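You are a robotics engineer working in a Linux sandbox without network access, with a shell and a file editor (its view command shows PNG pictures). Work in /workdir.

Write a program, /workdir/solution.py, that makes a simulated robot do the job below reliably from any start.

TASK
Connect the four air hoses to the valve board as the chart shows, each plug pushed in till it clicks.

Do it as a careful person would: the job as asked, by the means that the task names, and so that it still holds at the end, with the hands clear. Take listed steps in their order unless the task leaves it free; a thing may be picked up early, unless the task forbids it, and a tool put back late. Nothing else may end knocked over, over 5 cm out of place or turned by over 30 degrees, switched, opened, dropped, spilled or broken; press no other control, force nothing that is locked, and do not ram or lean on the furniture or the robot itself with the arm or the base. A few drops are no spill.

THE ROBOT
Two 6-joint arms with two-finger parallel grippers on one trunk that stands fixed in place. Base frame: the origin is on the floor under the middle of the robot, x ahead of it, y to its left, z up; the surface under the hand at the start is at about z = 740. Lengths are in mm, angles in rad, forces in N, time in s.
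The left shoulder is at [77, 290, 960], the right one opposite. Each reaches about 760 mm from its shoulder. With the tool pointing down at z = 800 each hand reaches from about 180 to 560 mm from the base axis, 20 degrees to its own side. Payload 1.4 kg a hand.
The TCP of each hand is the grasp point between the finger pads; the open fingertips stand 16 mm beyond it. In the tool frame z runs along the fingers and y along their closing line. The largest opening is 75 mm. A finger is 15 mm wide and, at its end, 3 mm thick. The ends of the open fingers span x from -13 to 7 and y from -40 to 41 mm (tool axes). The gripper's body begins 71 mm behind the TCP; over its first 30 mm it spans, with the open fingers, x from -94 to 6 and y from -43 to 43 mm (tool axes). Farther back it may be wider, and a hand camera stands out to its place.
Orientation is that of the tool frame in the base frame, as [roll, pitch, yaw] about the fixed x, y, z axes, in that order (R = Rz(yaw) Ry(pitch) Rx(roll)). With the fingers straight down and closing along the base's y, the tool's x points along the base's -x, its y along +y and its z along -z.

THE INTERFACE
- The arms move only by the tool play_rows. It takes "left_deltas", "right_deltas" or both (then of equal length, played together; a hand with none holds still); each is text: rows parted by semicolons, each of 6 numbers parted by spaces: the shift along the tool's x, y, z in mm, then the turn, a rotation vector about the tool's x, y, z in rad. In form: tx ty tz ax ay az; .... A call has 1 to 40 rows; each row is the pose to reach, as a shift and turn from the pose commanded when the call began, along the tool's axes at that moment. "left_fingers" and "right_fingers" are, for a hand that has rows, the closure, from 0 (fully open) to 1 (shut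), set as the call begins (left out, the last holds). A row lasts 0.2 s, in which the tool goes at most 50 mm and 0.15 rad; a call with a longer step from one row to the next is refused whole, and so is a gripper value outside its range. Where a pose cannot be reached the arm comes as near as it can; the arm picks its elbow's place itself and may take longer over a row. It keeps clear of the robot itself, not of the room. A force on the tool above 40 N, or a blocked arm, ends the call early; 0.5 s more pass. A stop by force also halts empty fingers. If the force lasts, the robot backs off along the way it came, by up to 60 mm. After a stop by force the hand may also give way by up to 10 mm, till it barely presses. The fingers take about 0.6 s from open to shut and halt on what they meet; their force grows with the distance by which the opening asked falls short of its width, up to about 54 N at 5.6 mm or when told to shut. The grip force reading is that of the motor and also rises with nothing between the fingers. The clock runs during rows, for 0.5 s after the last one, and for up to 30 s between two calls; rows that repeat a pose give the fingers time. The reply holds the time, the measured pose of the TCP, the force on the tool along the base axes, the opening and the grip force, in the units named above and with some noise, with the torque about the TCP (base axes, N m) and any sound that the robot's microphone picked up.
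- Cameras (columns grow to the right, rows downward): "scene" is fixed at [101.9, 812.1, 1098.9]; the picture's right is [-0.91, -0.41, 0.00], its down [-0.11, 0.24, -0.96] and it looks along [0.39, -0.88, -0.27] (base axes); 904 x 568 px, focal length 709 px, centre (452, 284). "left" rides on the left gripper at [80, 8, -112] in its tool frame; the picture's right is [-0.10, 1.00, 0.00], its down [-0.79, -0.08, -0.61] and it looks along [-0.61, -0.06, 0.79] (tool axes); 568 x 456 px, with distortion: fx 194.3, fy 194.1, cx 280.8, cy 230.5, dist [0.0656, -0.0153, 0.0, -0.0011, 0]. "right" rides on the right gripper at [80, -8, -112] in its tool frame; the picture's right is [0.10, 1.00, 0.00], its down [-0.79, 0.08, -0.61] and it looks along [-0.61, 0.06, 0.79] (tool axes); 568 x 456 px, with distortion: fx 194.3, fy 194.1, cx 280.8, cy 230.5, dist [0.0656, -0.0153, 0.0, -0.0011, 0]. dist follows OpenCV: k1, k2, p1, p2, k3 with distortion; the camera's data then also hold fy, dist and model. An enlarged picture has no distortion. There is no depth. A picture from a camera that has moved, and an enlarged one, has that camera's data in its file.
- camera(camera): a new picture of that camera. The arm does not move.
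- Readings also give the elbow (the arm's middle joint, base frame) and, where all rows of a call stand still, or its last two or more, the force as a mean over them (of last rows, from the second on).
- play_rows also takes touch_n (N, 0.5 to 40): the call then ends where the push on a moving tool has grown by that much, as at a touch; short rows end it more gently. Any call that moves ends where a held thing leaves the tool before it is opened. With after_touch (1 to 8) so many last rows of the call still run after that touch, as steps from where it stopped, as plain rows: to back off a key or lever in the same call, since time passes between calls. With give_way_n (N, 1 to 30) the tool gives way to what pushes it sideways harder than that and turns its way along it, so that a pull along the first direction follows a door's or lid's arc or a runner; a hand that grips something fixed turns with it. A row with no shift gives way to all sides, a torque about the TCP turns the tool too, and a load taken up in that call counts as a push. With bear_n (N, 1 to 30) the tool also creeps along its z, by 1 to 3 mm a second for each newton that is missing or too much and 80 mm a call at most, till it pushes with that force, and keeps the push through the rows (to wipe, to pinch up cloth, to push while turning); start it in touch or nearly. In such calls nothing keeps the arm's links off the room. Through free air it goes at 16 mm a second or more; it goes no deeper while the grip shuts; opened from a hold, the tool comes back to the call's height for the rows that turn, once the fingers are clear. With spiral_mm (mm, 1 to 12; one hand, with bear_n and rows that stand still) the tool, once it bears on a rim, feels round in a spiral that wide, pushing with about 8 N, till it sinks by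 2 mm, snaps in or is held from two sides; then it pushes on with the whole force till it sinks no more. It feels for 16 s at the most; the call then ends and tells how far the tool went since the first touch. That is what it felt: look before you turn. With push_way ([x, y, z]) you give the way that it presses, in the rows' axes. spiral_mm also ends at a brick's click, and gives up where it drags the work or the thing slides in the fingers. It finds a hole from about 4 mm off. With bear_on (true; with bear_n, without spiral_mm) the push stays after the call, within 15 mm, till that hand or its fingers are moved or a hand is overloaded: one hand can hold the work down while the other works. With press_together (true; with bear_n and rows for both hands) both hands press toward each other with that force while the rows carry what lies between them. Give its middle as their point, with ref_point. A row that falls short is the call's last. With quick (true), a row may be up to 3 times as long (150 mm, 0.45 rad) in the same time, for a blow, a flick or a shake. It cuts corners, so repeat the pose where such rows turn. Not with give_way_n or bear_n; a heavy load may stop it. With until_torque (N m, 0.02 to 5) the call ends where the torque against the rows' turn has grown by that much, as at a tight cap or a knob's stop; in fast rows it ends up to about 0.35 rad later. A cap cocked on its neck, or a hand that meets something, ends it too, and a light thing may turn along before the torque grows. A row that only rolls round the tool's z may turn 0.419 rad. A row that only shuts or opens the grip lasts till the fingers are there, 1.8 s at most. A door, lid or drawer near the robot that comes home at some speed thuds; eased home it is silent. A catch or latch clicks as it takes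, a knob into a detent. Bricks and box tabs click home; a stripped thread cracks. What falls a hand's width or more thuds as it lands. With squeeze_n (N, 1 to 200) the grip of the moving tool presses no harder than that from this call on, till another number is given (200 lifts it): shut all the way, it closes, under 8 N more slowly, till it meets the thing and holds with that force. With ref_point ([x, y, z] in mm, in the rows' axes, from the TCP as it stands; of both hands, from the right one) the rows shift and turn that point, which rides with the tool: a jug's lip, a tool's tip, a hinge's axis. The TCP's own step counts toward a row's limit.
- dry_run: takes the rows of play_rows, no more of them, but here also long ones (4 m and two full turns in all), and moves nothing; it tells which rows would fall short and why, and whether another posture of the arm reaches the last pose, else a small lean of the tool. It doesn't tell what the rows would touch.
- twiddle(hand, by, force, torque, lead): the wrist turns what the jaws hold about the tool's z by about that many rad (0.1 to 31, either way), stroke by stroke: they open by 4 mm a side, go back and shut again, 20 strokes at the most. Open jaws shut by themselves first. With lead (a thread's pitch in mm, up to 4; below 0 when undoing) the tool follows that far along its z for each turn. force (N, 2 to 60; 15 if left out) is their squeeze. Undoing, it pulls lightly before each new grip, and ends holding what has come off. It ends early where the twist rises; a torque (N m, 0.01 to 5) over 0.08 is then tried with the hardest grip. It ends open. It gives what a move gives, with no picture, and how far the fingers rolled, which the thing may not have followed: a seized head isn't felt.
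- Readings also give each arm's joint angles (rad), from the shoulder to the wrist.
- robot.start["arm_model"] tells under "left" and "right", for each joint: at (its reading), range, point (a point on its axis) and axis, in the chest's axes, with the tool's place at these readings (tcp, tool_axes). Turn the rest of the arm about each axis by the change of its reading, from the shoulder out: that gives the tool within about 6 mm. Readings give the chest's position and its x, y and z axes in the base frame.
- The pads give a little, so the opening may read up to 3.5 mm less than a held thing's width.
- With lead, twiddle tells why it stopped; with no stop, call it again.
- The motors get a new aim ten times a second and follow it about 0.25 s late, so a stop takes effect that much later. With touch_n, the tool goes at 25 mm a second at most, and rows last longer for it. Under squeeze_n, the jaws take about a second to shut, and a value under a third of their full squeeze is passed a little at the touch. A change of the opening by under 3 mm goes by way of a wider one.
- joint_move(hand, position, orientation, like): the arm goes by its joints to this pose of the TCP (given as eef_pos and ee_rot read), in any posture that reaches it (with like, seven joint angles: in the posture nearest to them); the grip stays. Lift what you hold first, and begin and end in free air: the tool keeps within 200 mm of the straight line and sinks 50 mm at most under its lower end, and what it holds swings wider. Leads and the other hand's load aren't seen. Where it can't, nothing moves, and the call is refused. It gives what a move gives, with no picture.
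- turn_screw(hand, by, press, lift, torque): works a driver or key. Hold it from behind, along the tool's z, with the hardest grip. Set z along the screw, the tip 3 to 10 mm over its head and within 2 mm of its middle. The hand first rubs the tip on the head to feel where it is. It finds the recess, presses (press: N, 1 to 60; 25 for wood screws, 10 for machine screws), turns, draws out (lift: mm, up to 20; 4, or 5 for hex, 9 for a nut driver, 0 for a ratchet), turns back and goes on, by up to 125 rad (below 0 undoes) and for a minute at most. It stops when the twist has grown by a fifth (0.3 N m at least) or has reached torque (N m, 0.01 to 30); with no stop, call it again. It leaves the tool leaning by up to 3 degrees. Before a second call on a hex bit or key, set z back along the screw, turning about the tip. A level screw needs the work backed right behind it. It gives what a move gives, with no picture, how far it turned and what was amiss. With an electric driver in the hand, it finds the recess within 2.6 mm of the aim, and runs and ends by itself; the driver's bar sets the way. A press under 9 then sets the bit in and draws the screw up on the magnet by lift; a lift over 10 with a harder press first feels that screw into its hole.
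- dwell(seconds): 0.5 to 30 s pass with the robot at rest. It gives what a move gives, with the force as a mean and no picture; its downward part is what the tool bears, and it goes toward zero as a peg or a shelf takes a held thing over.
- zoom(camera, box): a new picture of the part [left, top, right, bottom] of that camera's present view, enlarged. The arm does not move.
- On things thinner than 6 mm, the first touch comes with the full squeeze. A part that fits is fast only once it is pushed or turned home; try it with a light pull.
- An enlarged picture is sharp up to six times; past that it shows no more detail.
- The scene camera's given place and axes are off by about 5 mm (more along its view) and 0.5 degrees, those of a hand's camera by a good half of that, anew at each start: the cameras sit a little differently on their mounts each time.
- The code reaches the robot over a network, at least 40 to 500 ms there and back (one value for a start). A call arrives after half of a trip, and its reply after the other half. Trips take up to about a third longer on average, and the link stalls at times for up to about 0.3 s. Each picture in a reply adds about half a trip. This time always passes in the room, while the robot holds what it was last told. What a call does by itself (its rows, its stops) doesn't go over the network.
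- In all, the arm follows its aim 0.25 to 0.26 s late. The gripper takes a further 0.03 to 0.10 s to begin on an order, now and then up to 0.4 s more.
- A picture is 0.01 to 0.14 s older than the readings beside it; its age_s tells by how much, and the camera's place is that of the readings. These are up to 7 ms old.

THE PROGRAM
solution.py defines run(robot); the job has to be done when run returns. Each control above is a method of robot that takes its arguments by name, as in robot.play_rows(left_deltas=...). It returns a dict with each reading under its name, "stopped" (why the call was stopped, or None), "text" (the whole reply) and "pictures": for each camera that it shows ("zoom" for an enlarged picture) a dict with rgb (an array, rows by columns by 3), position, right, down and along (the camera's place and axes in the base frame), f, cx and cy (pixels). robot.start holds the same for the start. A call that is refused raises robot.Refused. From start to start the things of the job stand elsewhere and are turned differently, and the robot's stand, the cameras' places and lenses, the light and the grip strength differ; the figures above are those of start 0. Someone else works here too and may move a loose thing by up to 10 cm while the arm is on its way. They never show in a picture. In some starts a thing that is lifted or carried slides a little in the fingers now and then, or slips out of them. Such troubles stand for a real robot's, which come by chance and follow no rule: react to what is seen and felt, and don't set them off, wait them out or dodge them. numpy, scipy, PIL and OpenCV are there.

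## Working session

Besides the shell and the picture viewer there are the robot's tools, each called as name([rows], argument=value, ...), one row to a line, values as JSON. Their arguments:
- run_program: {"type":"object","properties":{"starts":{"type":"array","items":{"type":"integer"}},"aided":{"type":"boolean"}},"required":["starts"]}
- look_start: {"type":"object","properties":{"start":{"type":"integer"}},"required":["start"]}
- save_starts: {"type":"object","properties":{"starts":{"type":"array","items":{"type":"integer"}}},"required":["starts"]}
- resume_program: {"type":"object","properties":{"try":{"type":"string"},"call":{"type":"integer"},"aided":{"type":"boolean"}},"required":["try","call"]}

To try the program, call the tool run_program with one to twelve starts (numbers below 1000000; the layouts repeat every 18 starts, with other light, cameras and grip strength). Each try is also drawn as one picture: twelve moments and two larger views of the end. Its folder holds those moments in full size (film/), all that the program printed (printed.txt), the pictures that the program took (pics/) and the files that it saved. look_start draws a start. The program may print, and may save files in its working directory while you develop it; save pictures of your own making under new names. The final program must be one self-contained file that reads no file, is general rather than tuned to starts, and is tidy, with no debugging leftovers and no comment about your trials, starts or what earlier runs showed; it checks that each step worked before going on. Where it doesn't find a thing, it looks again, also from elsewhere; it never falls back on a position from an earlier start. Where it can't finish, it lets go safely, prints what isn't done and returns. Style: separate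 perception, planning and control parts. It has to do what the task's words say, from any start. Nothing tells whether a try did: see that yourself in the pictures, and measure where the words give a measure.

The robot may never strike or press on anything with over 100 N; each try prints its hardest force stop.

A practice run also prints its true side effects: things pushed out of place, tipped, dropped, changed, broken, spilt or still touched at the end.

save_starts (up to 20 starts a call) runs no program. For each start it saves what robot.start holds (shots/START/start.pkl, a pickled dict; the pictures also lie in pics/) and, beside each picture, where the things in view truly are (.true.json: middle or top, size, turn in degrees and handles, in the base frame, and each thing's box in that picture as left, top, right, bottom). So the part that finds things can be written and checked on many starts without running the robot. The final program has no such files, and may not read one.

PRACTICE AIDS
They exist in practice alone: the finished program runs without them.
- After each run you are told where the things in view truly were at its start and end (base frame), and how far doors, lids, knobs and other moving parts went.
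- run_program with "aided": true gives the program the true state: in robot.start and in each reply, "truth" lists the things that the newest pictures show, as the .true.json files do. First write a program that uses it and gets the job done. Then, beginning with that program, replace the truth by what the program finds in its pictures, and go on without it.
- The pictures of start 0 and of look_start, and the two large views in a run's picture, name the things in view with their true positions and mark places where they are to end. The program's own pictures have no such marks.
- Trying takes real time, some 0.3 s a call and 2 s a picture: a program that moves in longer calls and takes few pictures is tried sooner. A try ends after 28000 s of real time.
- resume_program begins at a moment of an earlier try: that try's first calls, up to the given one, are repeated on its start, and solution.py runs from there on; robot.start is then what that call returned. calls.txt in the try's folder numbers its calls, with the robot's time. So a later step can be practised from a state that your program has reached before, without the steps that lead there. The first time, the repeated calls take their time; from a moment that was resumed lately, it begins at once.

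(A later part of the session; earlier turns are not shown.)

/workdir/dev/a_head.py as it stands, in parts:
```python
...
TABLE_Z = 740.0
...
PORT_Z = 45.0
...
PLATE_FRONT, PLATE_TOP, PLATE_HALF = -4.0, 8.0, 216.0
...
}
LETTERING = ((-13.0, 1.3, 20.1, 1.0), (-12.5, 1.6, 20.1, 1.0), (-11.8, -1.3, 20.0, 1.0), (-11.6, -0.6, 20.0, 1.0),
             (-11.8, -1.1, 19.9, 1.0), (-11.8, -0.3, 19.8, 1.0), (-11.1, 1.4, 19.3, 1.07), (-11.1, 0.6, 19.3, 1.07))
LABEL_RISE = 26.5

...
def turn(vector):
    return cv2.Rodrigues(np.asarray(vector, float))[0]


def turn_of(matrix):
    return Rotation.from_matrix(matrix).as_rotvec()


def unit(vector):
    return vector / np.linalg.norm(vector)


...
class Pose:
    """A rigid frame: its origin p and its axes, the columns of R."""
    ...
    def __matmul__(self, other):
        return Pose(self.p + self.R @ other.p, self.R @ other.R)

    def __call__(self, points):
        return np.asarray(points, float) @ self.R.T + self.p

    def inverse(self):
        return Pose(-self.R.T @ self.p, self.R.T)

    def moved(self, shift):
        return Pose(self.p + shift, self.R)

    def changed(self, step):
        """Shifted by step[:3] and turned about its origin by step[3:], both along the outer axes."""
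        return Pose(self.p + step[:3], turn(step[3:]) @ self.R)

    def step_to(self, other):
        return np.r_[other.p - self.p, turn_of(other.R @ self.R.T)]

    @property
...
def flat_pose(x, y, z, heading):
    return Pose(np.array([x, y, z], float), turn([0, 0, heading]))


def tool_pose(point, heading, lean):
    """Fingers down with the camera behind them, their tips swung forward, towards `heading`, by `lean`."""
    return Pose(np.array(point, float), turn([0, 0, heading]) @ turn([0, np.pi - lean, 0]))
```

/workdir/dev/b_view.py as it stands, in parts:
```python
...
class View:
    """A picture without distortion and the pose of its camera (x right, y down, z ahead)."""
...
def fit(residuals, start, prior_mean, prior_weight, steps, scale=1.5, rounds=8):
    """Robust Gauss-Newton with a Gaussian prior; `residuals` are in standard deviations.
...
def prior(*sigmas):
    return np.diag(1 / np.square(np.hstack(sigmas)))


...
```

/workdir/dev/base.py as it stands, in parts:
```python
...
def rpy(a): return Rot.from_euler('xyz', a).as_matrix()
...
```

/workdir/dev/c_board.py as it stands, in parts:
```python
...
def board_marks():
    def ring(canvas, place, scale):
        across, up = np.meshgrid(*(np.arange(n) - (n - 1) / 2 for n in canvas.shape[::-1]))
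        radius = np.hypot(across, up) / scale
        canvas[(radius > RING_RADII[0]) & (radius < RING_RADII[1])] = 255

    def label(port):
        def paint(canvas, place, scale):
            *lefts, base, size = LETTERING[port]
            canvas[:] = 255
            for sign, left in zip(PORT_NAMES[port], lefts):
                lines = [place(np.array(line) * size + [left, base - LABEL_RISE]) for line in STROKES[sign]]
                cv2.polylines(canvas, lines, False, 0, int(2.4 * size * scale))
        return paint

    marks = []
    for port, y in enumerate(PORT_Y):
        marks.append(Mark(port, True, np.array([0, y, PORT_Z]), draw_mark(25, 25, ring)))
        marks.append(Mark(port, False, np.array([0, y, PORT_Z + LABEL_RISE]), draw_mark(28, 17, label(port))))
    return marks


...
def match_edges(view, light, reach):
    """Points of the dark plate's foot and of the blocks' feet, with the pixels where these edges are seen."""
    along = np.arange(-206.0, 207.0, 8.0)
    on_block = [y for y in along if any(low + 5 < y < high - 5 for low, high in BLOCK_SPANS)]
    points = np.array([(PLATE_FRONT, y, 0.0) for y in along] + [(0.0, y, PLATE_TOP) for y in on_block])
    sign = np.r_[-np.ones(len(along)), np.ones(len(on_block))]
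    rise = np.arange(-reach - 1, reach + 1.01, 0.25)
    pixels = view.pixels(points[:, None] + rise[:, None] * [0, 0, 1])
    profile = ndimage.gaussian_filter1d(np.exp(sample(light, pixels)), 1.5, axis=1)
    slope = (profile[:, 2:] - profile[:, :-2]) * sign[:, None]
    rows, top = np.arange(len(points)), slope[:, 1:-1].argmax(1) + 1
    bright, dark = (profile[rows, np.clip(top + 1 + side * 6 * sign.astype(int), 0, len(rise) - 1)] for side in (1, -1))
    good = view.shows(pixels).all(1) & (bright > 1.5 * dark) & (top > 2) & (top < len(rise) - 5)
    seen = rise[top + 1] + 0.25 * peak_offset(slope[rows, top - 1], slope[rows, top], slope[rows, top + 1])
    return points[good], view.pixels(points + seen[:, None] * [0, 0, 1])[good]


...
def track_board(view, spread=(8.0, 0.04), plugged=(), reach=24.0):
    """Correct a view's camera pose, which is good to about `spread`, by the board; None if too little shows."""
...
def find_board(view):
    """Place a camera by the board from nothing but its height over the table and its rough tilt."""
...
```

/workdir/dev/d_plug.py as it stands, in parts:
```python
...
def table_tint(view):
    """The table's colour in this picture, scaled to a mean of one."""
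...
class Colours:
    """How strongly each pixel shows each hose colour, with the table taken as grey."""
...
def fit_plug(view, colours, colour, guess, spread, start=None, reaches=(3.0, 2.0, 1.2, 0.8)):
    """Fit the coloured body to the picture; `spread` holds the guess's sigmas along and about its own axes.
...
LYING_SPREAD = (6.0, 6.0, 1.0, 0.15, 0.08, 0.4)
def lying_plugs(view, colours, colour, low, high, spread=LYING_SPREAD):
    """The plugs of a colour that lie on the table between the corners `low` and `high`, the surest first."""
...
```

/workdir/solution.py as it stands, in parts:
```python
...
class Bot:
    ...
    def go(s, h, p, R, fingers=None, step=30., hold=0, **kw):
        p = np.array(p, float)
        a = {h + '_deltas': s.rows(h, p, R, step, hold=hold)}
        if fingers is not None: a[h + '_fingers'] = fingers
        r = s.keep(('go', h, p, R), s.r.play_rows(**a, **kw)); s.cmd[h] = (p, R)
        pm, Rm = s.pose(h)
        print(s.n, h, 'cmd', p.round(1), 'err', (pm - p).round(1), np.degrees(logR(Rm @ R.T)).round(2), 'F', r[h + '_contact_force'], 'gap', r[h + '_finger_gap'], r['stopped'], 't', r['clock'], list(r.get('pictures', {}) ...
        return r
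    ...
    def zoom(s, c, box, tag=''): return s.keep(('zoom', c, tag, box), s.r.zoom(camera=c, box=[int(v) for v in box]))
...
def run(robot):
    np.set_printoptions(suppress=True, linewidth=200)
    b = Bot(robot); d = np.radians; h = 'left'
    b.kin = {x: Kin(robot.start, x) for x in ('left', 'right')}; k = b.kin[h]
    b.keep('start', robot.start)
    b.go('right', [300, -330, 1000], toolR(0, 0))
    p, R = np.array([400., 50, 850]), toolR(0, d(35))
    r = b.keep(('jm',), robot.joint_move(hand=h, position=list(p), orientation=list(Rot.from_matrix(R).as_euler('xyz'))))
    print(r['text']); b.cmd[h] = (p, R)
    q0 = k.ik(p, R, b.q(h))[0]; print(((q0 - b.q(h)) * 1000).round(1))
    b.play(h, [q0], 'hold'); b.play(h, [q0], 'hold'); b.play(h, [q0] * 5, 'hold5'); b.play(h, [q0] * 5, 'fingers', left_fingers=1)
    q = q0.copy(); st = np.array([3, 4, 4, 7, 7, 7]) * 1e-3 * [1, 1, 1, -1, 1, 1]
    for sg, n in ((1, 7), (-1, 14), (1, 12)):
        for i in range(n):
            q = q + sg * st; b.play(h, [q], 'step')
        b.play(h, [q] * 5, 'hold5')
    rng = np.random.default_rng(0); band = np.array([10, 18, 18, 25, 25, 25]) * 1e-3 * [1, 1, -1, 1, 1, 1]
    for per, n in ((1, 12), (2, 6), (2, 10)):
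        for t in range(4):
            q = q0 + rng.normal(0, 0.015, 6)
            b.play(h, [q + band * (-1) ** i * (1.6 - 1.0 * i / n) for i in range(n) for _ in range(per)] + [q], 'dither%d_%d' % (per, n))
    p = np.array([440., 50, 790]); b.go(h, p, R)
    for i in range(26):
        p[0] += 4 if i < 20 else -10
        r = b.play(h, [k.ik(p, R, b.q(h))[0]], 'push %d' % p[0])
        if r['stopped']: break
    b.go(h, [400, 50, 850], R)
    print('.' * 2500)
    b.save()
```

View /workdir/start0/pics/000_scene.png

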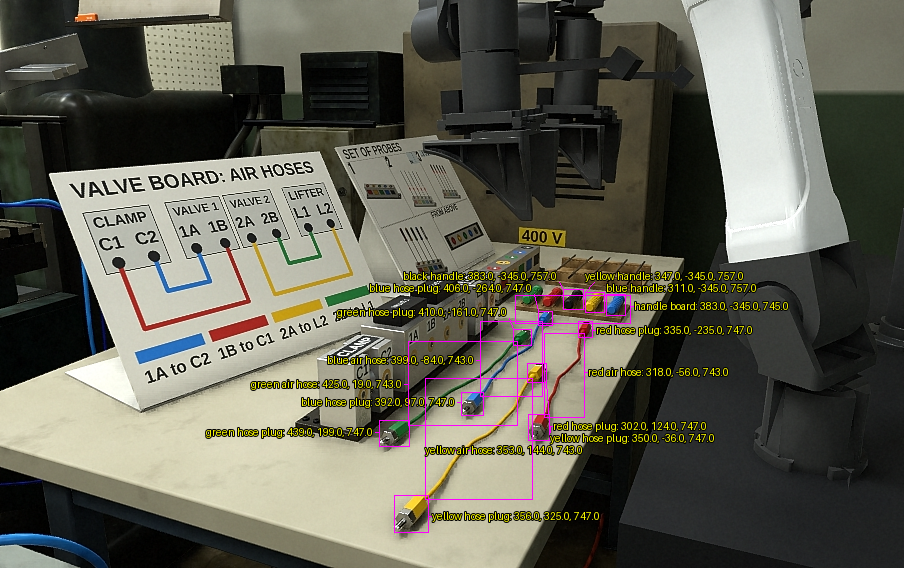

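View /workdir/tmp/m.png

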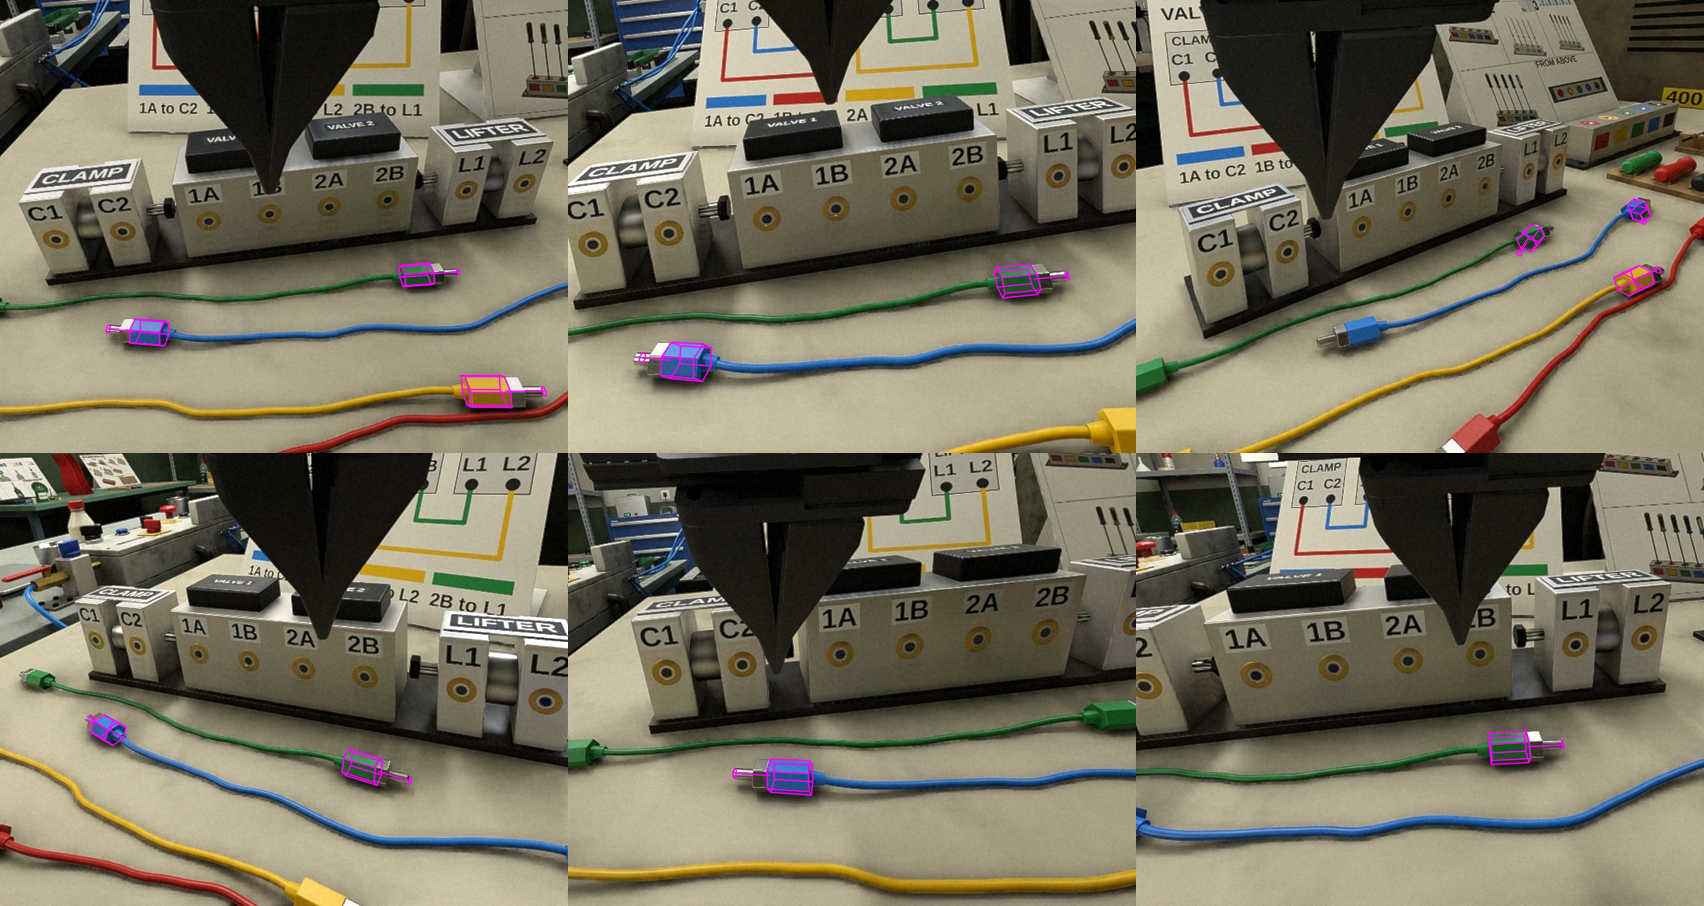

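```bash
cd /workdir/dev; python3 - <<'E'
import pickle,numpy as np
np.set_printoptions(precision=3,suppress=True,linewidth=200)
s=pickle.load(open('../shots/0/start.pkl','rb'))
print(s.keys())
for h in ('left','right'):
    for k,v in s['arm_model'][h].items(): print(h,k,np.array(v).tolist())
p=s['pictures']['left']; print({k:v for k,v in p.items() if k!='rgb'})
L=pickle.load(open('../runs/005_start10/log.pkl','rb'))
print(L[2][1]['text']); print(L[-3][1]['text'][:1500])
for t,r in L:
    if t[0]=='play' and t[3].startswith('step'):
        pass
E
grep -E '^(step|hold|dither)' ../runs/005_start10/printed.txt | cut -c1-100 | head -60
```

```text
dict_keys(['stopped', 'text', 'clock', 'left_eef_pos', 'left_ee_rot', 'left_contact_force', 'left_ft_torque', 'left_finger_gap', 'left_gripper_force', 'left_joint angles', 'left_elbow', 'right_eef_pos', 'right_ee_rot', 'right_contact_force', 'right_ft_torque', 'right_finger_gap', 'right_gripper_force', 'right_joint angles', 'right_elbow', 'chest position', 'chest axes', 'pictures', 'arm_model'])
left at [0.54838, 0.28292, 0.0, 1.43466, 1.41633, 1.56032, 0.53425]
left range [[-2.58309, 3.01942], [-1.53589, 2.05949], [0.0, 0.0], [0.03491, 3.05433], [-1.53589, 1.53589], [0.03491, 3.10669], [-2.05949, 2.05949]]
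left point [[60.0, 300.0, -40.9], [77.1, 289.6, 0.0], [77.1, 289.6, 0.0], [139.9, 251.1, 253.5], [354.2, 120.2, 277.0], [388.5, 99.3, 203.3], [354.8, 119.5, 167.7]]
left axis [[0.0, 0.0, -1.0], [0.5214, 0.8533, 0.0], [0.0, 0.0, 0.0], [0.5214, 0.8533, 0.0], [0.5214, 0.8533, 0.0], [0.8533, -0.5214, 0.0077], [-0.0011, 0.0129, 0.9999]]
left slides [False, False, False, False, False, False, False]
left tcp [310.9, 118.4, 36.7]
left tool_axes [[-0.9999, 0.0142, -0.0013], [0.0142, 0.9998, -0.0129], [0.0011, -0.0129, -0.9999]]
right at [0.50754, 0.21101, 0.0, 1.53083, 1.40098, 1.55788, 0.49288]
right range [[-2.58309, 3.01942], [-1.53589, 2.05949], [0.0, 0.0], [0.03491, 3.05433], [-1.53589, 1.53589], [0.03491, 3.10669], [-2.05949, 2.05949]]
right point [[60.0, -300.0, -40.9], [77.5, -290.3, 0.0], [77.5, -290.3, 0.0], [125.8, -263.4, 258.1], [345.7, -141.1, 275.6], [380.2, -122.0, 201.5], [345.4, -140.8, 166.3]]
right axis [[0.0, 0.0, 1.0], [-0.486, 0.874, 0.0], [0.0, 0.0, 0.0], [-0.486, 0.874, 0.0], [-0.486, 0.874, 0.0], [-0.874, -0.486, 0.0012], [-0.0073, 0.0107, -0.9999]]
right slides [False, False, False, False, False, False, False]
right tcp [300.4, -140.0, 35.6]
right tool_axes [[-0.9999, -0.0146, 0.0071], [-0.0145, 0.9998, 0.0108], [-0.0073, 0.0107, -0.9999]]
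{'position': array([ 231.2,  128.9, 1107.7]), 'right': array([ 0.114,  0.993, -0.012]), 'down': array([ 0.784, -0.082,  0.615]), 'along': array([ 0.61 , -0.08 , -0.789]), 'f': 194.3, 'cx': 280.8, 'cy': 230.5, 'fy': 194.1, 'dist': array([ 0.066, -0.015,  0.   , -0.001,  0.   ]), 'model': 'radial', 'age_s': 0.037}
clock: 3.6
left_eef_pos: [383.4, 57.1, 847.0]
left_ee_rot: [3.108, 0.526, 3.084]
left_contact_force: [0.5, -1.5, 0.4]
left_ft_torque: [0.05, 0.1, -0.07]
left_finger_gap: 75.0
left_gripper_force: 0.1
left_joint angles: [0.724, 0.393, 0.0, 1.927, 0.414, 1.915, 0.604]
left_elbow: [150.9, 220.0, 1203.9]
right_eef_pos: [296.8, -328.3, 999.6]
right_ee_rot: [-3.14, -0.002, 3.131]
right_contact_force: [-3.5, 1.4, -1.5]
right_ft_torque: [0.02, -0.03, -0.03]
right_finger_gap: 75.0
right_gripper_force: 0.1
right_joint angles: [-0.101, 0.042, 0.0, 1.707, 1.396, 1.573, -0.091]
right_elbow: [90.9, -302.8, 1223.9]
chest position: [-0.0, 0.1, 960.0]
chest axes: [[1.0, 0.0, 0.0], [0.0, 1.0, 0.0], [0.0, 0.0, 1.0]]
clock: 104.0
left_eef_pos: [453.8, 49.3, 790.5]
left_ee_rot: [3.115, 0.536, 3.086]
left_contact_force: [-4.3, -1.6, 7.1]
left_ft_torque: [0.05, -0.37, 0.0]
left_finger_gap: 0.0
left_gripper_force: 43.8
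left_joint angles: [0.63, 0.688, 0.0, 1.717, 0.286, 1.874, 0.511]
left_elbow: [212.0, 188.8, 1164.0]
right_eef_pos: [300.0, -328.7, 1000.9]
right_ee_rot: [-3.14, 0.003, 3.134]
right_contact_force: [-1.4, -0.2, 0.5]
right_ft_torque: [-0.02, -0.01, -0.04]
right_finger_gap: 75.0
right_gripper_force: 0.0
right_joint angles: [-0.101, 0.049, 0.0, 1.691, 1.396, 1.573, -0.094]
right_elbow: [93.1, -302.9, 1224.1]
left joints allow a turn about the tool's z of: [2.618, -1.571]
chest position: [-0.3, -0.3, 960.1]
chest axes: [[1.0, 0.0, 0.0003], [0.0, 1.0, 0.0], [-0.0003, 0.0, 1.0]]
hold 4.4 [  1.6   8.5   3.8 -18.2  17.9  13.6] [-2.7 -0.   2.5] [0.6, 0.4, 0.6] [0.02, 0.1, -0.05] 
hold 5.2 [  1.8   8.7   3.5 -18.   18.   13.8] [-2.7  0.1  2.5] [0.0, 0.9, 1.1] [0.01, 0.07, -0.06] 
hold5 6.9 [  1.8   8.5   3.3 -17.7  18.   13.8] [-2.7  0.1  2.4] [-0.3, -0.2, 0.4] [0.06, 0.09, -0.0
step 9.6 [  3.7  10.5   9.6 -23.4  13.3  14.7] [-0.9  0.6  4.8] [0.3, 0.3, 1.6] [0.05, 0.07, -0.07] 
step 10.4 [  6.1  14.4  13.  -24.2  15.3  19.1] [0.6 0.4 7.2] [0.7, 0.5, 1.7] [0.01, 0.1, -0.1] 
step 11.2 [  9.1  19.3  10.7 -13.5  14.1  21. ] [3.1 0.2 9.3] [1.2, 0.7, 1.6] [0.05, 0.08, -0.04] 
step 11.9 [ 10.8  21.2  16.7 -20.2  14.4  16.4] [ 4.1 -0.  11.3] [0.3, 1.3, 2.2] [0.04, 0.05, -0.08]
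step 12.7 [ 13.1  21.5  14.6 -19.4  18.9  15.7] [ 3.9  0.4 10.6] [0.4, 1.2, 1.8] [0.04, 0.1, -0.03] 
step 13.4 [  9.1  17.9  17.3 -19.8  18.1  18.5] [ 3.4 -1.1 10. ] [0.3, 0.3, 2.3] [0.04, 0.07, -0.08]
step 14.2 [ 12.   21.8   8.7 -15.   19.   17.8] [2.9 0.7 9.3] [1.3, -0.1, 0.9] [0.08, 0.04, -0.07] 
hold5 15.8 [ 10.8  20.1   9.4 -12.6  17.5  16.6] [3.2 0.  9.1] [1.2, 1.6, 2.4] [0.06, 0.09, -0.05] 
step 16.5 [ 7.6 16.3  5.1 -5.5 10.5  9.5] [ 2.8 -0.1  7.2] [0.0, 0.4, 1.2] [0.03, 0.06, -0.04] 
step 17.3 [ 4.9 12.8  0.4  2.3  4.1  3.7] [ 2.4 -0.2  5.2] [1.0, 0.5, 0.8] [0.0, 0.06, -0.03] 
step 18.1 [ 3.8 10.4 -5.7 10.8 -1.7 -2.1] [2.3 0.4 3.4] [-0.8, 0.6, 0.0] [-0.05, -0.08, 0.08] 
step 18.8 [ 0.4  5.9 -8.9 17.  -9.2 -8.8] [2.  0.1 1.4] [-1.3, 0.7, 1.0] [-0.04, -0.03, 0.05] 
step 19.6 [ -0.6   1.8 -12.   22.5 -15.3 -12.8] [ 2.1  0.6 -0.4] [-0.7, 0.9, -0.5] [-0.08, -0.08, 0.
step 20.4 [ -3.6  -0.9 -17.9  21.8 -19.  -19.2] [-0.2  1.5 -3.2] [-1.9, 1.5, -0.7] [-0.06, -0.06, 0.
step 21.1 [ -4.6  -5.4 -15.5  11.8 -11.5 -15.9] [-2.6  1.6 -5.4] [-2.1, 2.0, -0.6] [-0.01, -0.04, 0.
step 21.9 [ -6.5  -9.5 -16.5  13.  -10.6 -15.8] [-3.6  1.2 -7.3] [-1.6, 0.6, -1.4] [-0.01, -0.1, 0.0
step 22.7 [ -8.  -13.4 -18.9  16.9  -9.2 -14.4] [-4.3  0.8 -9.3] [-1.6, -0.1, -1.1] [0.03, -0.08, 0.
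step 23.4 [-11.4 -17.5 -18.1  16.8 -12.5 -16.9] [ -5.    0.  -10.6] [-1.6, -0.2, -2.5] [-0.01, -0.07
step 24.2 [ -8.  -19.6 -20.6  20.3  -9.5 -11.9] [ -4.6   1.2 -12.1] [-1.4, 0.3, -2.6] [-0.05, -0.06,
step 24.9 [-10.6 -23.8 -22.7  19.9 -15.4 -18.1] [ -5.7   1.6 -14.2] [-0.7, 0.0, -2.9] [-0.05, -0.09,
step 25.7 [ -7.7 -27.5 -18.6  19.4  -9.1 -16.3] [ -4.8   1.1 -14.7] [-1.3, -0.3, -2.3] [-0.02, -0.1,
step 26.7 [-10.4 -29.9 -19.5  17.4 -13.3 -17.1] [ -5.8   1.4 -16. ] [-0.5, -0.7, -2.8] [-0.05, -0.02
hold5 28.2 [-10.5 -26.2 -18.1  15.9 -12.1 -10. ] [ -5.5   1.2 -14.3] [0.1, -1.2, -1.6] [-0.04, -0.05
step 29.0 [ -7.1 -21.4 -15.7  11.2  -4.7  -3.8] [ -5.2   1.4 -12.2] [-0.9, -0.8, -2.1] [-0.06, -0.04
step 29.8 [ -4.1 -17.8 -10.6   2.8   1.4   1.2] [ -4.9   1.7 -10.1] [-1.1, 0.2, -1.5] [0.0, -0.02, -
step 30.5 [ -2.1 -13.9  -6.5  -3.8   8.8   9.2] [-4.8  1.6 -8.1] [0.7, -0.4, -1.9] [0.0, 0.03, -0.01
step 31.3 [  0.6  -9.6  -3.4 -10.4  15.7  15.9] [-4.8  1.8 -6.1] [0.5, -0.3, -0.3] [-0.02, 0.03, -0.
step 32.1 [  2.3  -6.8   1.5 -13.1  15.8  15.6] [-3.3  1.5 -3.8] [0.8, -1.6, 0.1] [0.03, 0.08, -0.05
step 32.9 [  3.8  -2.7   5.  -16.   21.   20.1] [-2.7  0.8 -1.5] [0.7, -0.6, -0.5] [0.05, 0.03, -0.1
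step 33.6 [  5.1   1.7   8.6 -14.7  14.6  18.7] [-0.2  0.7  1.6] [1.3, -0.7, 1.5] [0.02, 0.08, -0.08
step 34.4 [  8.1   5.7  11.7 -14.7  21.   23. ] [1.1 0.  3.9] [2.8, -0.5, 1.3] [0.02, 0.11, -0.08] 
step 35.1 [ 10.2   9.   14.8 -14.2  15.   21.6] [3.4 0.4 6.4] [1.4, 0.3, 1.1] [0.04, 0.08, -0.06] 
step 35.9 [  9.1  12.7  17.4 -19.1  13.9  17.2] [ 3.4 -0.2  8.2] [0.4, 1.1, 1.9] [0.02, 0.08, -0.06]
step 36.7 [ 10.6  16.2  12.7 -19.1  16.3  16.4] [2.6 0.8 8.1] [1.2, 0.3, 1.7] [0.07, 0.06, -0.08] 
step 37.4 [  8.8  21.1  12.5 -17.4  16.7  12.9] [ 2.8 -0.7 10.1] [0.3, 0.9, 2.0] [0.05, 0.04, -0.12]
hold5 39.0 [  7.7  21.1  11.3 -14.6  15.1  10.1] [ 2.8 -1.1 10. ] [0.2, 0.4, 2.2] [0.03, 0.08, -0.05
dither1_12 42.2 [-1.2 -0.9  2.2  1.7 -1.  -3.3] [ 0.6 -1.1  0.4] [0.5, -0.3, -0.8] [-0.01, -0.01, 0.
dither1_12 45.4 [ 1.8  8.1 -4.2 -1.9 -3.2 -4.2] [0.  1.6 2. ] [-0.8, 1.1, 1.0] [0.01, 0.01, 0.01] 
dither1_12 48.5 [-2.9 -8.6 -3.4 -1.9 -3.  -4.4] [-2.4  0.8 -4.6] [1.0, -0.6, -0.2] [-0.01, 0.06, -0.
dither1_12 51.7 [ 4.   7.3  6.2  1.7 -0.5 -0.7] [ 3.6 -0.9  4.8] [0.6, 0.5, 1.3] [0.02, 0.0, -0.02] 
dither2_6 54.9 [ 0.6 -5.8 -7.   2.8  1.5  0.9] [-1.8  1.7 -4.3] [-0.7, 1.4, -1.2] [-0.02, 0.01, 0.0]
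dither2_6 58.0 [-0.5 -8.5 -1.9  0.5  4.2  1.5] [-1.7  0.3 -4. ] [-0.2, 0.5, -1.1] [0.01, 0.01, -0.02
dither2_6 61.2 [-2.3 -3.6 -9.1  1.   1.5 -0.3] [-3.3  1.3 -4. ] [-0.1, -1.0, -1.3] [-0.03, 0.04, -0.
dither2_6 64.4 [ 0.6 -1.9 -0.9  0.7  0.7  2.1] [-0.2  0.5 -1. ] [0.1, 0.2, -0.3] [0.01, -0.05, 0.02]
dither2_10 69.1 [ 0.1 -2.5 -7.   8.2  1.2  2.3] [-0.8  0.6 -2.4] [0.0, 0.8, -1.0] [-0.02, -0.03, -0.
dither2_10 73.9 [-0.  -3.6 -4.4  1.2 -1.7  0.7] [-1.1  1.4 -2.6] [0.5, 0.0, 0.2] [0.01, 0.02, 0.0] 
dither2_10 78.7 [-0.1 -1.5 -3.1  3.1  1.4 -0.1] [-0.6  0.1 -1.3] [-1.2, 0.5, -1.3] [-0.03, -0.03, 0.
dither2_10 83.5 [ 1.7 -6.6 -7.9  1.1  3.7  2.9] [-2.4  2.5 -5. ] [1.2, -0.7, -0.1] [0.02, 0.03, 0.01
```

```bash
cd /workdir/dev; python3 - <<'E'
import pickle,numpy as np
np.set_printoptions(precision=6,suppress=True,linewidth=200)
from base import rpy
L=pickle.load(open('../runs/004_start10/log.pkl','rb'))
n=0
for t,r in L:
    if t[0] in('go',) or t=='start': l=r
    if t[0]=='zoom' and t[1]=='left':
        p=r['pictures']['zoom']; R=rpy(l['left_ee_rot'])
        print(t,p['f'],p['cx'],p['cy'],p['rgb'].shape,R.T@(p['position']-l['left_eef_pos']),p['along']@R,p['right'],l['left_ee_rot'],l['left_eef_pos'], p['position']); n+=1
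        if n>5: break
print(r['text'][:600], r.keys())
E
```

```text
('zoom', 'left', '', [np.float64(133.3695743087439), np.float64(69.45729079400431), np.float64(417.3695743087439), np.float64(297.4572907940043)]) 396.4 294.3 318.3 (453, 568, 3) [  80.004694    7.197964 -110.727902] [-0.609096 -0.059752  0.790825] [0.1018 0.9936 0.048 ] [3.131, 0.417, 3.124] [335.1, 26.6, 930.1] [217.2  34.7 999. ]
('zoom', 'left', '', [np.float64(129.07672039865935), np.float64(23.99585386568714), np.float64(413.07672039865935), np.float64(251.99585386568714)]) 400.3 301.9 408.8 (453, 568, 3) [  80.201529    7.494212 -110.760198] [-0.609219 -0.060697  0.790734] [0.0778 0.993  0.0891] [3.11, 0.756, 3.114] [340.0, 21.5, 924.6] [205.7  29.2 950.3]
('zoom', 'left', '', [np.float64(91.72276016225948), np.float64(82.27043283582194), np.float64(375.7227601622595), np.float64(310.2704328358219)]) 396.4 373.6 293.0 (453, 568, 3) [  79.922307    7.582261 -111.064775] [-0.608183 -0.061049  0.791414] [0.4803 0.8752 0.0577] [3.138, 0.609, 2.719] [331.0, 178.8, 900.1] [216.2 238.3 945.5]
('zoom', 'left', '', [np.float64(161.70947716081633), np.float64(65.74251553269522), np.float64(445.70947716081633), np.float64(293.7425155326952)]) 397.1 241.3 326.1 (453, 568, 3) [  80.396835    7.800733 -111.152091] [-0.607354 -0.058339  0.792294] [-0.3391  0.9395  0.0467] [-3.131, 0.592, -2.709] [338.3, -100.5, 903.4] [ 217.7 -146.3  950.7]
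('zoom', 'left', '', [np.float64(54.65028467005155), np.float64(53.864786544795834), np.float64(409.6502846700515), np.float64(338.86478654479583)]) 319.7 356.7 279.8 (453, 568, 3) [  79.990643    7.539206 -110.773631] [-0.609367 -0.06083   0.790531] [0.0632 0.9954 0.0715] [3.12, 0.592, -3.135] [398.6, 120.4, 832.5] [270.3 124.7 879.9]
('zoom', 'left', '', [np.float64(132.23395997921205), np.float64(34.00134876086199), np.float64(487.23395997921205), np.float64(319.001348760862)]) 320.2 240.3 309.0 (453, 568, 3) [  80.311869    7.408313 -111.058996] [-0.608414 -0.058596  0.791535] [0.0921 0.9949 0.04  ] [-3.121, 0.616, 3.14] [400.2, -60.9, 846.0] [270.6 -51.  890.1]
1.65 times; it has an f, cx and cy of its own dict_keys(['stopped', 'text', '1.65 times; it has an f, cx and cy of its own', 'truth', 'pictures'])
```

```bash
cd /workdir/dev; python3 - <<'E'
s=open('a_head.py').read()
s=s.replace('''def unit(vector):''','''def apply(matrix, vector):
    return (matrix @ vector[..., None])[..., 0]


def unit(vector):''')
s=s.replace('''        return Pose(self.p + self.R @ other.p, self.R @ other.R)

    def __call__(self, points):
        return np.asarray(points, float) @ self.R.T + self.p
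''','''        return Pose(self.p + apply(self.R, other.p), self.R @ other.R)

    def __call__(self, points):
        return np.asarray(points, float) @ self.R.mT + self.p
''').replace('self.R.mT','np.swapaxes(self.R, -1, -2)')
s=s.replace('''        return np.r_[other.p - self.p, turn_of(other.R @ self.R.T)]
''','''        return np.concatenate([other.p - self.p, turn_of(other.R @ np.swapaxes(self.R, -1, -2))], -1)
''')
s=s.replace('''LETTERING = ((-13.0, 1.3, 20.1, 1.0), (-12.5, 1.6, 20.1, 1.0), (-11.8, -1.3, 20.0, 1.0), (-11.6, -0.6, 20.0, 1.0),
             (-11.8, -1.1, 19.9, 1.0), (-11.8, -0.3, 19.8, 1.0), (-11.1, 1.4, 19.3, 1.07), (-11.1, 0.6, 19.3, 1.07))''',
'''LETTERING = ((-11.9, 2.4, 20.6, 1.0), (-11.9, 2.2, 20.6, 1.0), (-11.7, -1.2, 20.7, 1.0), (-11.6, -0.6, 20.6, 1.0),
             (-11.9, -1.2, 20.6, 1.0), (-12.0, -0.5, 20.5, 1.0), (-10.9, 1.6, 20.1, 1.07), (-10.7, 1.0, 20.1, 1.07))''')
s=s.replace('LABEL_RISE = 26.5','LABEL_RISE, LABEL_FRONT = 27.0, -0.25')
open('a_head.py','w').write(s)
s=open('c_board.py').read()
s=s.replace('np.array([0, y, PORT_Z + LABEL_RISE])','np.array([LABEL_FRONT, y, PORT_Z + LABEL_RISE])')
s=s.replace('(PLATE_FRONT, y, 0.0) for y','(PLATE_FRONT, y, -0.5) for y')
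open('c_board.py','w').write(s)
E
cat > e_arm.py <<'E'
# ======================================================================================================
# The arm's model
# ======================================================================================================
JOINTS = [0, 1, 3, 4, 5, 6]
STIFFNESS = np.array([80.0, 80.0, 80.0, 10.0, 10.0, 10.0]) * 1000
FRICTION = np.array([10.0, 22.0, 16.0, 16.0, 14.0, 15.0]) / 1000
LEVER = np.array([1, 1, 1, 200, 200, 200.0])


def read_pose(readings, hand):
    return Pose(np.array(readings[hand + "_eef_pos"], float),
                Rotation.from_euler("xyz", readings[hand + "_ee_rot"]).as_matrix())


def frame(position, axes):
    return Pose(np.array(position, float), Rotation.from_matrix(np.array(axes, float).T).as_matrix())


def camera_pose(picture):
    return frame(picture["position"], [picture["right"], picture["down"], picture["along"]])


class Chain:
    """One arm's joints as the robot describes them, in the base frame."""

    def __init__(self, start, hand):
        model, chest = start["arm_model"][hand], frame(start["chest position"], start["chest axes"])
        self.zero, self.limits = np.array(model["at"])[JOINTS], np.array(model["range"])[JOINTS]
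        self.points = chest(np.array(model["point"])[JOINTS])
        self.axes = np.array([unit(chest.R @ axis) for axis in np.array(model["axis"])[JOINTS]])
        self.skews = np.cross(np.eye(3), self.axes[:, None])
        self.tool_at_zero = chest @ frame(model["tcp"], model["tool_axes"])

    def links(self, q):
        """The tool's pose, and each joint's axis and a point on it; q may hold many postures."""
        angles = (q - self.zero)[..., None, None]
        turns = np.eye(3) + np.sin(angles) * self.skews + (1 - np.cos(angles)) * (self.skews @ self.skews)
        shifts = self.points - apply(turns, self.points)
        poses = list(itertools.accumulate((Pose(shifts[..., i, :], turns[..., i, :, :]) for i in range(6)),
                                          Pose.__matmul__))
        R, p = np.stack([pose.R for pose in poses], -3), np.stack([pose.p for pose in poses], -2)
        return poses[-1] @ self.tool_at_zero, apply(R, self.axes), apply(R, self.points) + p

    def tool(self, q):
        return self.links(q)[0]

    def jacobian(self, q, point=(0, 0, 0)):
        tool, axes, points = self.links(q)
        return np.vstack([np.cross(axes, tool(point) - points).T, axes.T])

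    def gravity(self, q):
        """The weight's torque at each joint in N m, from rough masses of the links."""
        tool, axes, points = self.links(q)
        centres = np.stack([points[..., 0, :], points[..., 1:3, :].mean(-2), points[..., 2:4, :].mean(-2),
                            points[..., 4, :], points[..., 5, :], tool([-35.0, 0, -95])], -2)
        carried = np.triu(np.ones((6, 6))) * [0, 1.4, 1.0, 0.45, 0.4, 0.7]
        moments = carried @ centres - carried.sum(1, keepdims=True) * points
        return (axes * np.cross(moments, [0, 0, -9.81e-3])).sum(-1)

    def solve(self, pose, q, margin=0.0):
        """The posture near q that comes nearest to `pose`, and by how many mm it misses."""
        low, high = self.limits[:, 0] + margin, self.limits[:, 1] - margin
        for _ in range(40):
            tool, axes, points = self.links(q)
            miss = np.r_[pose.p - tool.p, cv2.Rodrigues(pose.R @ tool.R.T)[0].ravel()] * LEVER
            jacobian = np.vstack([np.cross(axes, tool.p - points).T, axes.T]) * LEVER[:, None]
            change = np.linalg.solve(jacobian.T @ jacobian + 30 * np.eye(6), jacobian.T @ miss)
            before, q = q, np.clip(q + change * min(1, 0.5 / (np.abs(change).max() + 1e-9)), low, high)
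            if np.abs(q - before).max() < 1e-4:
                break
        return q, np.linalg.norm(miss)


class Calibration:
    """Where the tool and its camera truly are in the board's frame at given joint readings.

    It is learnt from pictures of the board: the joints' offsets, their sag and backlash under the arm's weight,
    the camera's seat and the board's place.
    """
    OFFSET, SAG, LASH, SEAT, BOARD = (slice(i, i + 6) for i in range(0, 30, 6))
    MEAN = np.r_[np.zeros(24), 475.0, 0.0, TABLE_Z, np.zeros(3)]
    SIGMA = np.r_[0.015, 0.015, 0.015, 0.05, 0.05, 0.05, 1e-4, 0.002, 0.002, 0.01, 0.01, 0.01, 1e-4, 1e-3, 1e-3,
                  0.004, 0.004, 0.004, 2.5, 2.5, 2.5, 0.006, 0.006, 0.006, 100, 100, 5, 0.004, 0.004, 0.3]
    SCATTER = np.array([0.35, 0.35, 0.35, 0.002, 0.002, 0.002])

    def __init__(self, chain, mount):
        self.chain, self.mount = chain, mount
        self.values = self.MEAN.copy()
        self.sightings = []

    def joints(self, q, values, torque=None):
        torque = self.chain.gravity(q) if torque is None else torque
        return q + values[self.OFFSET] + values[self.SAG] * torque + values[self.LASH] * np.tanh(torque / 0.1)

    def board(self, values=None):
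        place = (self.values if values is None else values)[self.BOARD]
        return Pose(place[:3], turn(place[3:]))

    def seat(self, values=None):
        error = (self.values if values is None else values)[self.SEAT]
        return self.mount @ Pose(error[:3], turn(error[3:]))

    def tool(self, q):
        return self.board().inverse() @ self.chain.tool(self.joints(q, self.values))

    def camera(self, q):
        return self.tool(q) @ self.seat()

    def solve(self, pose, q, margin=0.04):
        """The joint readings near q that bring the tool to `pose`; None if it is out of reach."""
        true, miss = self.chain.solve(self.board() @ pose, self.joints(q, self.values), -0.1)
        q = true - (self.joints(q, self.values) - q)
        for _ in range(2):
            q = q + true - self.joints(q, self.values)
        inside = (q > self.chain.limits[:, 0] + margin).all() and (q < self.chain.limits[:, 1] - margin).all()
        return q if inside and miss < 0.5 else None

    def learn(self, q, fix):
        spread = np.linalg.inv(fix.information + prior([300.0] * 3, [1.0] * 3)) + np.diag(self.SCATTER ** 2)
        self.sightings.append((q, fix.view.camera.p, fix.view.camera.R, np.linalg.cholesky(np.linalg.inv(spread)).T))
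        q, p, R, weights = (np.array(column) for column in zip(*self.sightings))
        torque = self.chain.gravity(q)

        def residuals(values):
            cameras = self.board(values).inverse() @ self.chain.tool(self.joints(q, values, torque)) @ self.seat(values)
            return apply(weights, Pose(p, R).step_to(cameras)).ravel()

        for scale in ((1e3, 3.0) if len(q) < 6 else (3.0,)):
            self.values = fit(residuals, self.values, self.MEAN, prior(self.SIGMA), self.SIGMA * 2e-3, scale, 6)[0]


# ======================================================================================================
# Control: one arm
# ======================================================================================================
class Link:
    """The robot's controls, keeping the newest readings."""

    def __init__(self, robot):
        self.robot, self.readings = robot, robot.start

    def move(self, control, **arguments):
        self.readings = getattr(self.robot, control)(**arguments)
        return self.readings


class Arm:
    """Moves one arm to true poses in the board's frame, making up for its soft joints and their friction."""

    def __init__(self, link, hand):
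        start = link.robot.start
        self.link, self.hand, self.side = link, hand, 1 if hand == "left" else -1
        self.chain = Chain(start, hand)
        self.lens = start["pictures"][hand]
        self.model = Calibration(self.chain, read_pose(start, hand).inverse() @ camera_pose(self.lens))
        self.lag = np.array([-FRICTION, FRICTION])
        self.aim = None

    # Readings
    def reading(self, name):
        return self.link.readings[f"{self.hand}_{name}"]

    def posture(self, tool=None):
        """The joint readings, made finer by the tool's pose, which is given to more digits."""
        tool = tool or read_pose(self.link.readings, self.hand)
        return self.chain.solve(tool, np.array(self.reading("joint angles"))[JOINTS], -0.1)[0]

    @property
    def tool(self):
        return self.model.tool(self.posture())

    def look(self, point, zoom):
        """An enlarged picture about `point`, placed by the calibration, and the posture it was taken in."""
        size = np.array(self.lens["rgb"].shape[1::-1])
        x, y, depth = self.model.camera(self.posture()).inverse()(point)
        flat = np.array([x, y]) / max(depth, 1.0)
        radial = min(flat @ flat, 2.5)
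        bulge = 1 + np.dot(self.lens["dist"][:2], [radial, radial ** 2]) if "dist" in self.lens else 1
        half = size / zoom / 2
        middle = np.clip(flat * bulge * self.lens["f"] + [self.lens["cx"], self.lens["cy"]], half, size - half)
        box = [int(round(edge)) for edge in (*(middle - half), *(middle + half))]
        picture = self.link.robot.zoom(camera=self.hand, box=box)["pictures"]["zoom"]
        q = self.posture(camera_pose(picture) @ self.model.mount.inverse())
        return View(picture["rgb"], self.model.camera(q), picture["f"], np.array([picture["cx"], picture["cy"]])), q

    # Aims of the motors
    def take_aim(self):
        """Make the motors' aim known, at the start and after a call that ended early."""
        self.aim = np.clip(self.posture(), self.chain.limits[:, 0] + 0.02, self.chain.limits[:, 1] - 0.02)
        pose = self.chain.tool(self.aim)
        self.link.move("joint_move", hand=self.hand, position=pose.p.tolist(),
                       orientation=Rotation.from_matrix(pose.R).as_euler("xyz").tolist(),
                       like=np.insert(self.aim, 2, 0).tolist())

    def play(self, aims, gap=None, **options):
        """Lead the motors through these joint aims, a row each; False if the robot ended the call early."""
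        if self.aim is None:
            self.take_aim()
        aims = np.clip(aims, self.chain.limits[:, 0] + 0.005, self.chain.limits[:, 1] - 0.005)
        path = [self.aim]
        for aim in aims:
            step = self.chain.tool(path[-1]).step_to(self.chain.tool(aim))
            parts = int(max(np.linalg.norm(step[:3]) / 44, np.linalg.norm(step[3:]) / 0.135)) + 1
            path += list(np.linspace(path[-1], aim, parts + 1)[1:])
        if gap is not None:
            options[self.hand + "_fingers"] = float(np.clip(1 - gap / 75, 0, 1))
        for first in range(1, len(path), 40):
            part = np.array(path[first:first + 40])
            rows = self.chain.tool(self.aim).inverse() @ self.chain.tool(part)
            text = "; ".join(" ".join(f"{value:.5f}" for value in row) for row in np.c_[rows.p, turn_of(rows.R)])
            reply = self.link.move("play_rows", **{self.hand + "_deltas": text}, **options)
            self.aim = None if reply["stopped"] else part[-1]
            if self.aim is None:
                return False
        return True

    def follow(self, postures, rest=2, **options):
        """Bring the joints through these postures, each aim leading by as much as friction holds its joint back."""
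        before = self.posture()
        lead = np.zeros(6) if self.aim is None else np.clip(self.aim - before, *self.lag)
        aims = []
        for change, posture in zip(np.diff([before, *postures], axis=0), postures):
            lead = np.clip(lead + 12 * change, *self.lag)
            aims.append(posture + lead)
        return self.play(aims + aims[-1:] * rest, **options)

    def route(self, poses, q=None, step=30.0):
        """Postures along straight lines through `poses`; None if one of them is out of reach."""
        q = self.posture() if q is None else q
        here, postures = self.model.tool(q), []
        for pose in poses:
            way = here.step_to(pose)
            parts = int(max(np.linalg.norm(way[:3]), 270 * np.linalg.norm(way[3:])) / step) + 1
            for share in np.arange(1, parts + 1) / parts:
                q = self.model.solve(here.changed(way * share), q)
                if q is None:
                    return None
                postures.append(q)
            here = pose
        return postures

    def move(self, *poses, step=30.0, **options):
        postures = self.route(poses, step=step)
        return postures is not None and self.follow(postures, **options)

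    def shake_to(self, q, joints=np.ones(6)):
        """Swing the joints about q less and less, so that friction leaves them in the middle."""
        swing = np.array([1.5, 1.5, -1.6, 1.5, 1.5, 1.5]) * FRICTION * joints
        sizes = np.linspace(1.4, 0.6, 8) * np.resize([1, -1], 8)
        return self.play([q + swing * size for size in sizes for _ in range(2)] + [q, q])


E
cat > rec.py <<'E'
import pickle, time
class Recorder:
    def __init__(s, robot):
        s.robot = robot; s.start = robot.start; s.Refused = robot.Refused; s.log = [('start', {}, robot.start)]
    def __getattr__(s, name):
        def call(**kw):
            try: r = getattr(s.robot, name)(**kw)
            except s.Refused as e:
                print('REFUSED', name, str(e)[:300]); raise
            s.log.append((name, kw, r))
            if r.get('stopped'): print('  STOP', len(s.log) - 1, name, r['stopped'])
            extra = [l for l in r['text'].split('\n') if not l.startswith(('left', 'right', 'chest', 'clock', 'truth')) and name not in ('zoom', 'camera')]
            if extra: print('  TEXT', len(s.log) - 1, ' | '.join(extra)[:300])
            return r
        return call
    def note(s, tag, **kw): s.log[-1][2].setdefault('notes', {})[tag] = kw
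    def save(s): pickle.dump(s.log, open('log.pkl', 'wb'))
E
cat > p1.py <<'E'
TOUR = ((340,20,930,0,25),(340,20,930,0,45),(330,180,900,-25,35),(340,-100,900,25,35),(400,120,860,0,35),(400,-60,860,0,35),(400,20,1000,0,15),(350,-50,870,45,35),(300,100,1000,0,0),(350,50,870,-60,35))
def board_look(arm, zoom=1.7, point=None, plugged=()):
    if point is None:
        cam = arm.model.camera(arm.posture()); point = np.array([-20, np.clip(cam.p[1] + 0.5 * (-cam.p[0]) * np.tan(arm.tool.heading + np.pi), -120, 120), 40])
    view, q = arm.look(point, zoom)
    fix = track_board(view, plugged=plugged) if len(arm.model.sightings) > 3 else None
    fix = fix or find_board(view) or track_board(view, (15, .08))
    if fix:
        e = view.camera.step_to(fix.view.camera); arm.model.learn(q, fix); e2 = arm.model.camera(q).step_to(fix.view.camera)
        print('fix', len(fix.marks), e[:3], np.degrees(e[3:]), 'after', e2[:3], np.degrees(e2[3:]))
    else: print('no fix')
    return view, q, fix
def tour(arm):
    for x, y, z, h, l in TOUR:
        if not arm.move(tool_pose([x - 475, y * arm.side, z - 740], np.radians(h) * arm.side, np.radians(l)), gap=0, rest=3): print('no move', x, y, z)
        board_look(arm)
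def err(arm, pose, tag=''):
    e = pose.step_to(arm.tool); print(tag, len(arm.link.robot.log) - 1, 'err', e[:3], np.degrees(e[3:]), 'F', arm.reading('contact_force'), 'gap', arm.reading('finger_gap'), arm.reading('gripper_force'))
def body(robot):
    link = Link(robot); L, R = Arm(link, 'left'), Arm(link, 'right')
    L.move(tool_pose([-175, 330, 260], 0, 0))
    arm = R; tour(arm); lean = np.radians(35)
    arm.move(tool_pose([-130, 40, 170], 0, .3)); view, q = arm.look([-80, 90, 0], 2)
    tint = table_tint(view); colour = 'blue'
    plug = lying_plugs(view, Colours(view.rgb, tint), colour, (-250, 0), (0, 300))[0]; print(plug.pose.p, plug.pose.heading, plug.quality)
    for up in (60, 25):
        g = tool_pose(plug.pose([-2.5, 0, 0]) * [1, 1, 0] + [0, 0, 18 + up], plug.pose.heading, lean)
        arm.move(g, gap=40, rest=3); err(arm, g, 'above')
        view, q = arm.look(plug.pose.p, 4)
        pose, share = fit_plug(view, Colours(view.rgb, tint), colour, flat_pose(*plug.pose.p[:2], 7.5, plug.pose.heading), LYING_SPREAD); print(pose.p, np.degrees(turn_of(pose.R)), share)
        plug.pose = pose
    g = tool_pose(plug.pose([-2.5, 0, 0]) * [1, 1, 0] + [0, 0, 18], plug.pose.heading, lean)
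    arm.move(g, step=6, rest=3); err(arm, g, 'down'); arm.look(plug.pose.p, 4)
    arm.play([arm.aim] * 6, gap=0); err(arm, g, 'grip'); arm.look(plug.pose.p, 6)
    held = arm.tool.inverse() @ plug.pose
    arm.move(g.moved([0, 0, 60]), step=15); arm.look(arm.tool(held.p), 6)
    want = Pose(np.array([-32 - 15., 75, 45]), np.eye(3)) @ held.inverse()
    arm.move(want.moved([-30, 0, 30]), want, step=20, rest=3); err(arm, want, 'front')
    board_look(arm, 2.5, [0, 75, 45]); arm.look(arm.tool(held.p), 6)
    robot.camera(camera='scene'); robot.camera(camera='right')
    print(held.p, held.R, arm.model.values)
def run(robot):
    np.set_printoptions(precision=2, suppress=True, linewidth=200)
    robot = Recorder(robot)
    try: body(robot)
    finally: robot.save()
E
cat a_head.py b_view.py c_board.py d_plug.py e_arm.py rec.py p1.py > ../solution.py; python3 -c "import numpy,scipy,cv2;print(numpy.__version__,scipy.__version__,cv2.__version__)"
python3 - <<'E'
import pickle,time
for f in ('a_head','b_view','c_board','d_plug','e_arm'): exec(open('/workdir/dev/'+f+'.py').read())
s=pickle.load(open('/workdir/shots/0/start.pkl','rb'))
class R: start=s
a=Arm(Link(R),'right'); print(a.tool, a.posture(), a.chain.gravity(a.posture()))
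t=time.time(); r=a.route([tool_pose([-100,90,20],1.57,.6)]); print(len(r),r[-1],time.time()-t, a.model.tool(r[-1]))
E
```

```text
2.3.5 1.16.1 4.12.0
Pose(p=array([-174.40000044, -140.20000047,  255.49999946]), R=array([[-0.99988313, -0.01351787, -0.00714071],
       [-0.01359242,  0.99985252,  0.01049674],
       [ 0.00699776,  0.01059257, -0.99991941]])) [0.50685089 0.21202105 1.52957244 1.40121797 1.55812407 0.49278626] [ 0.00000000e+00  6.94903349e+00  5.17807110e+00  1.17927013e-01
  3.78850348e-02 -6.56526533e-04]
15 [ 0.81256848  0.85318159  1.57085119  0.25647814  1.17219222 -0.66318925] 0.01178121566772461 Pose(p=array([-100.00001292,   89.99999009,   19.99999737]), R=array([[-6.57228229e-04, -9.99999683e-01,  4.49736908e-04],
       [-8.25335298e-01,  7.96374425e-04,  5.64642376e-01],
       [-5.64642555e-01, -8.48365335e-08, -8.25335559e-01]]))
```

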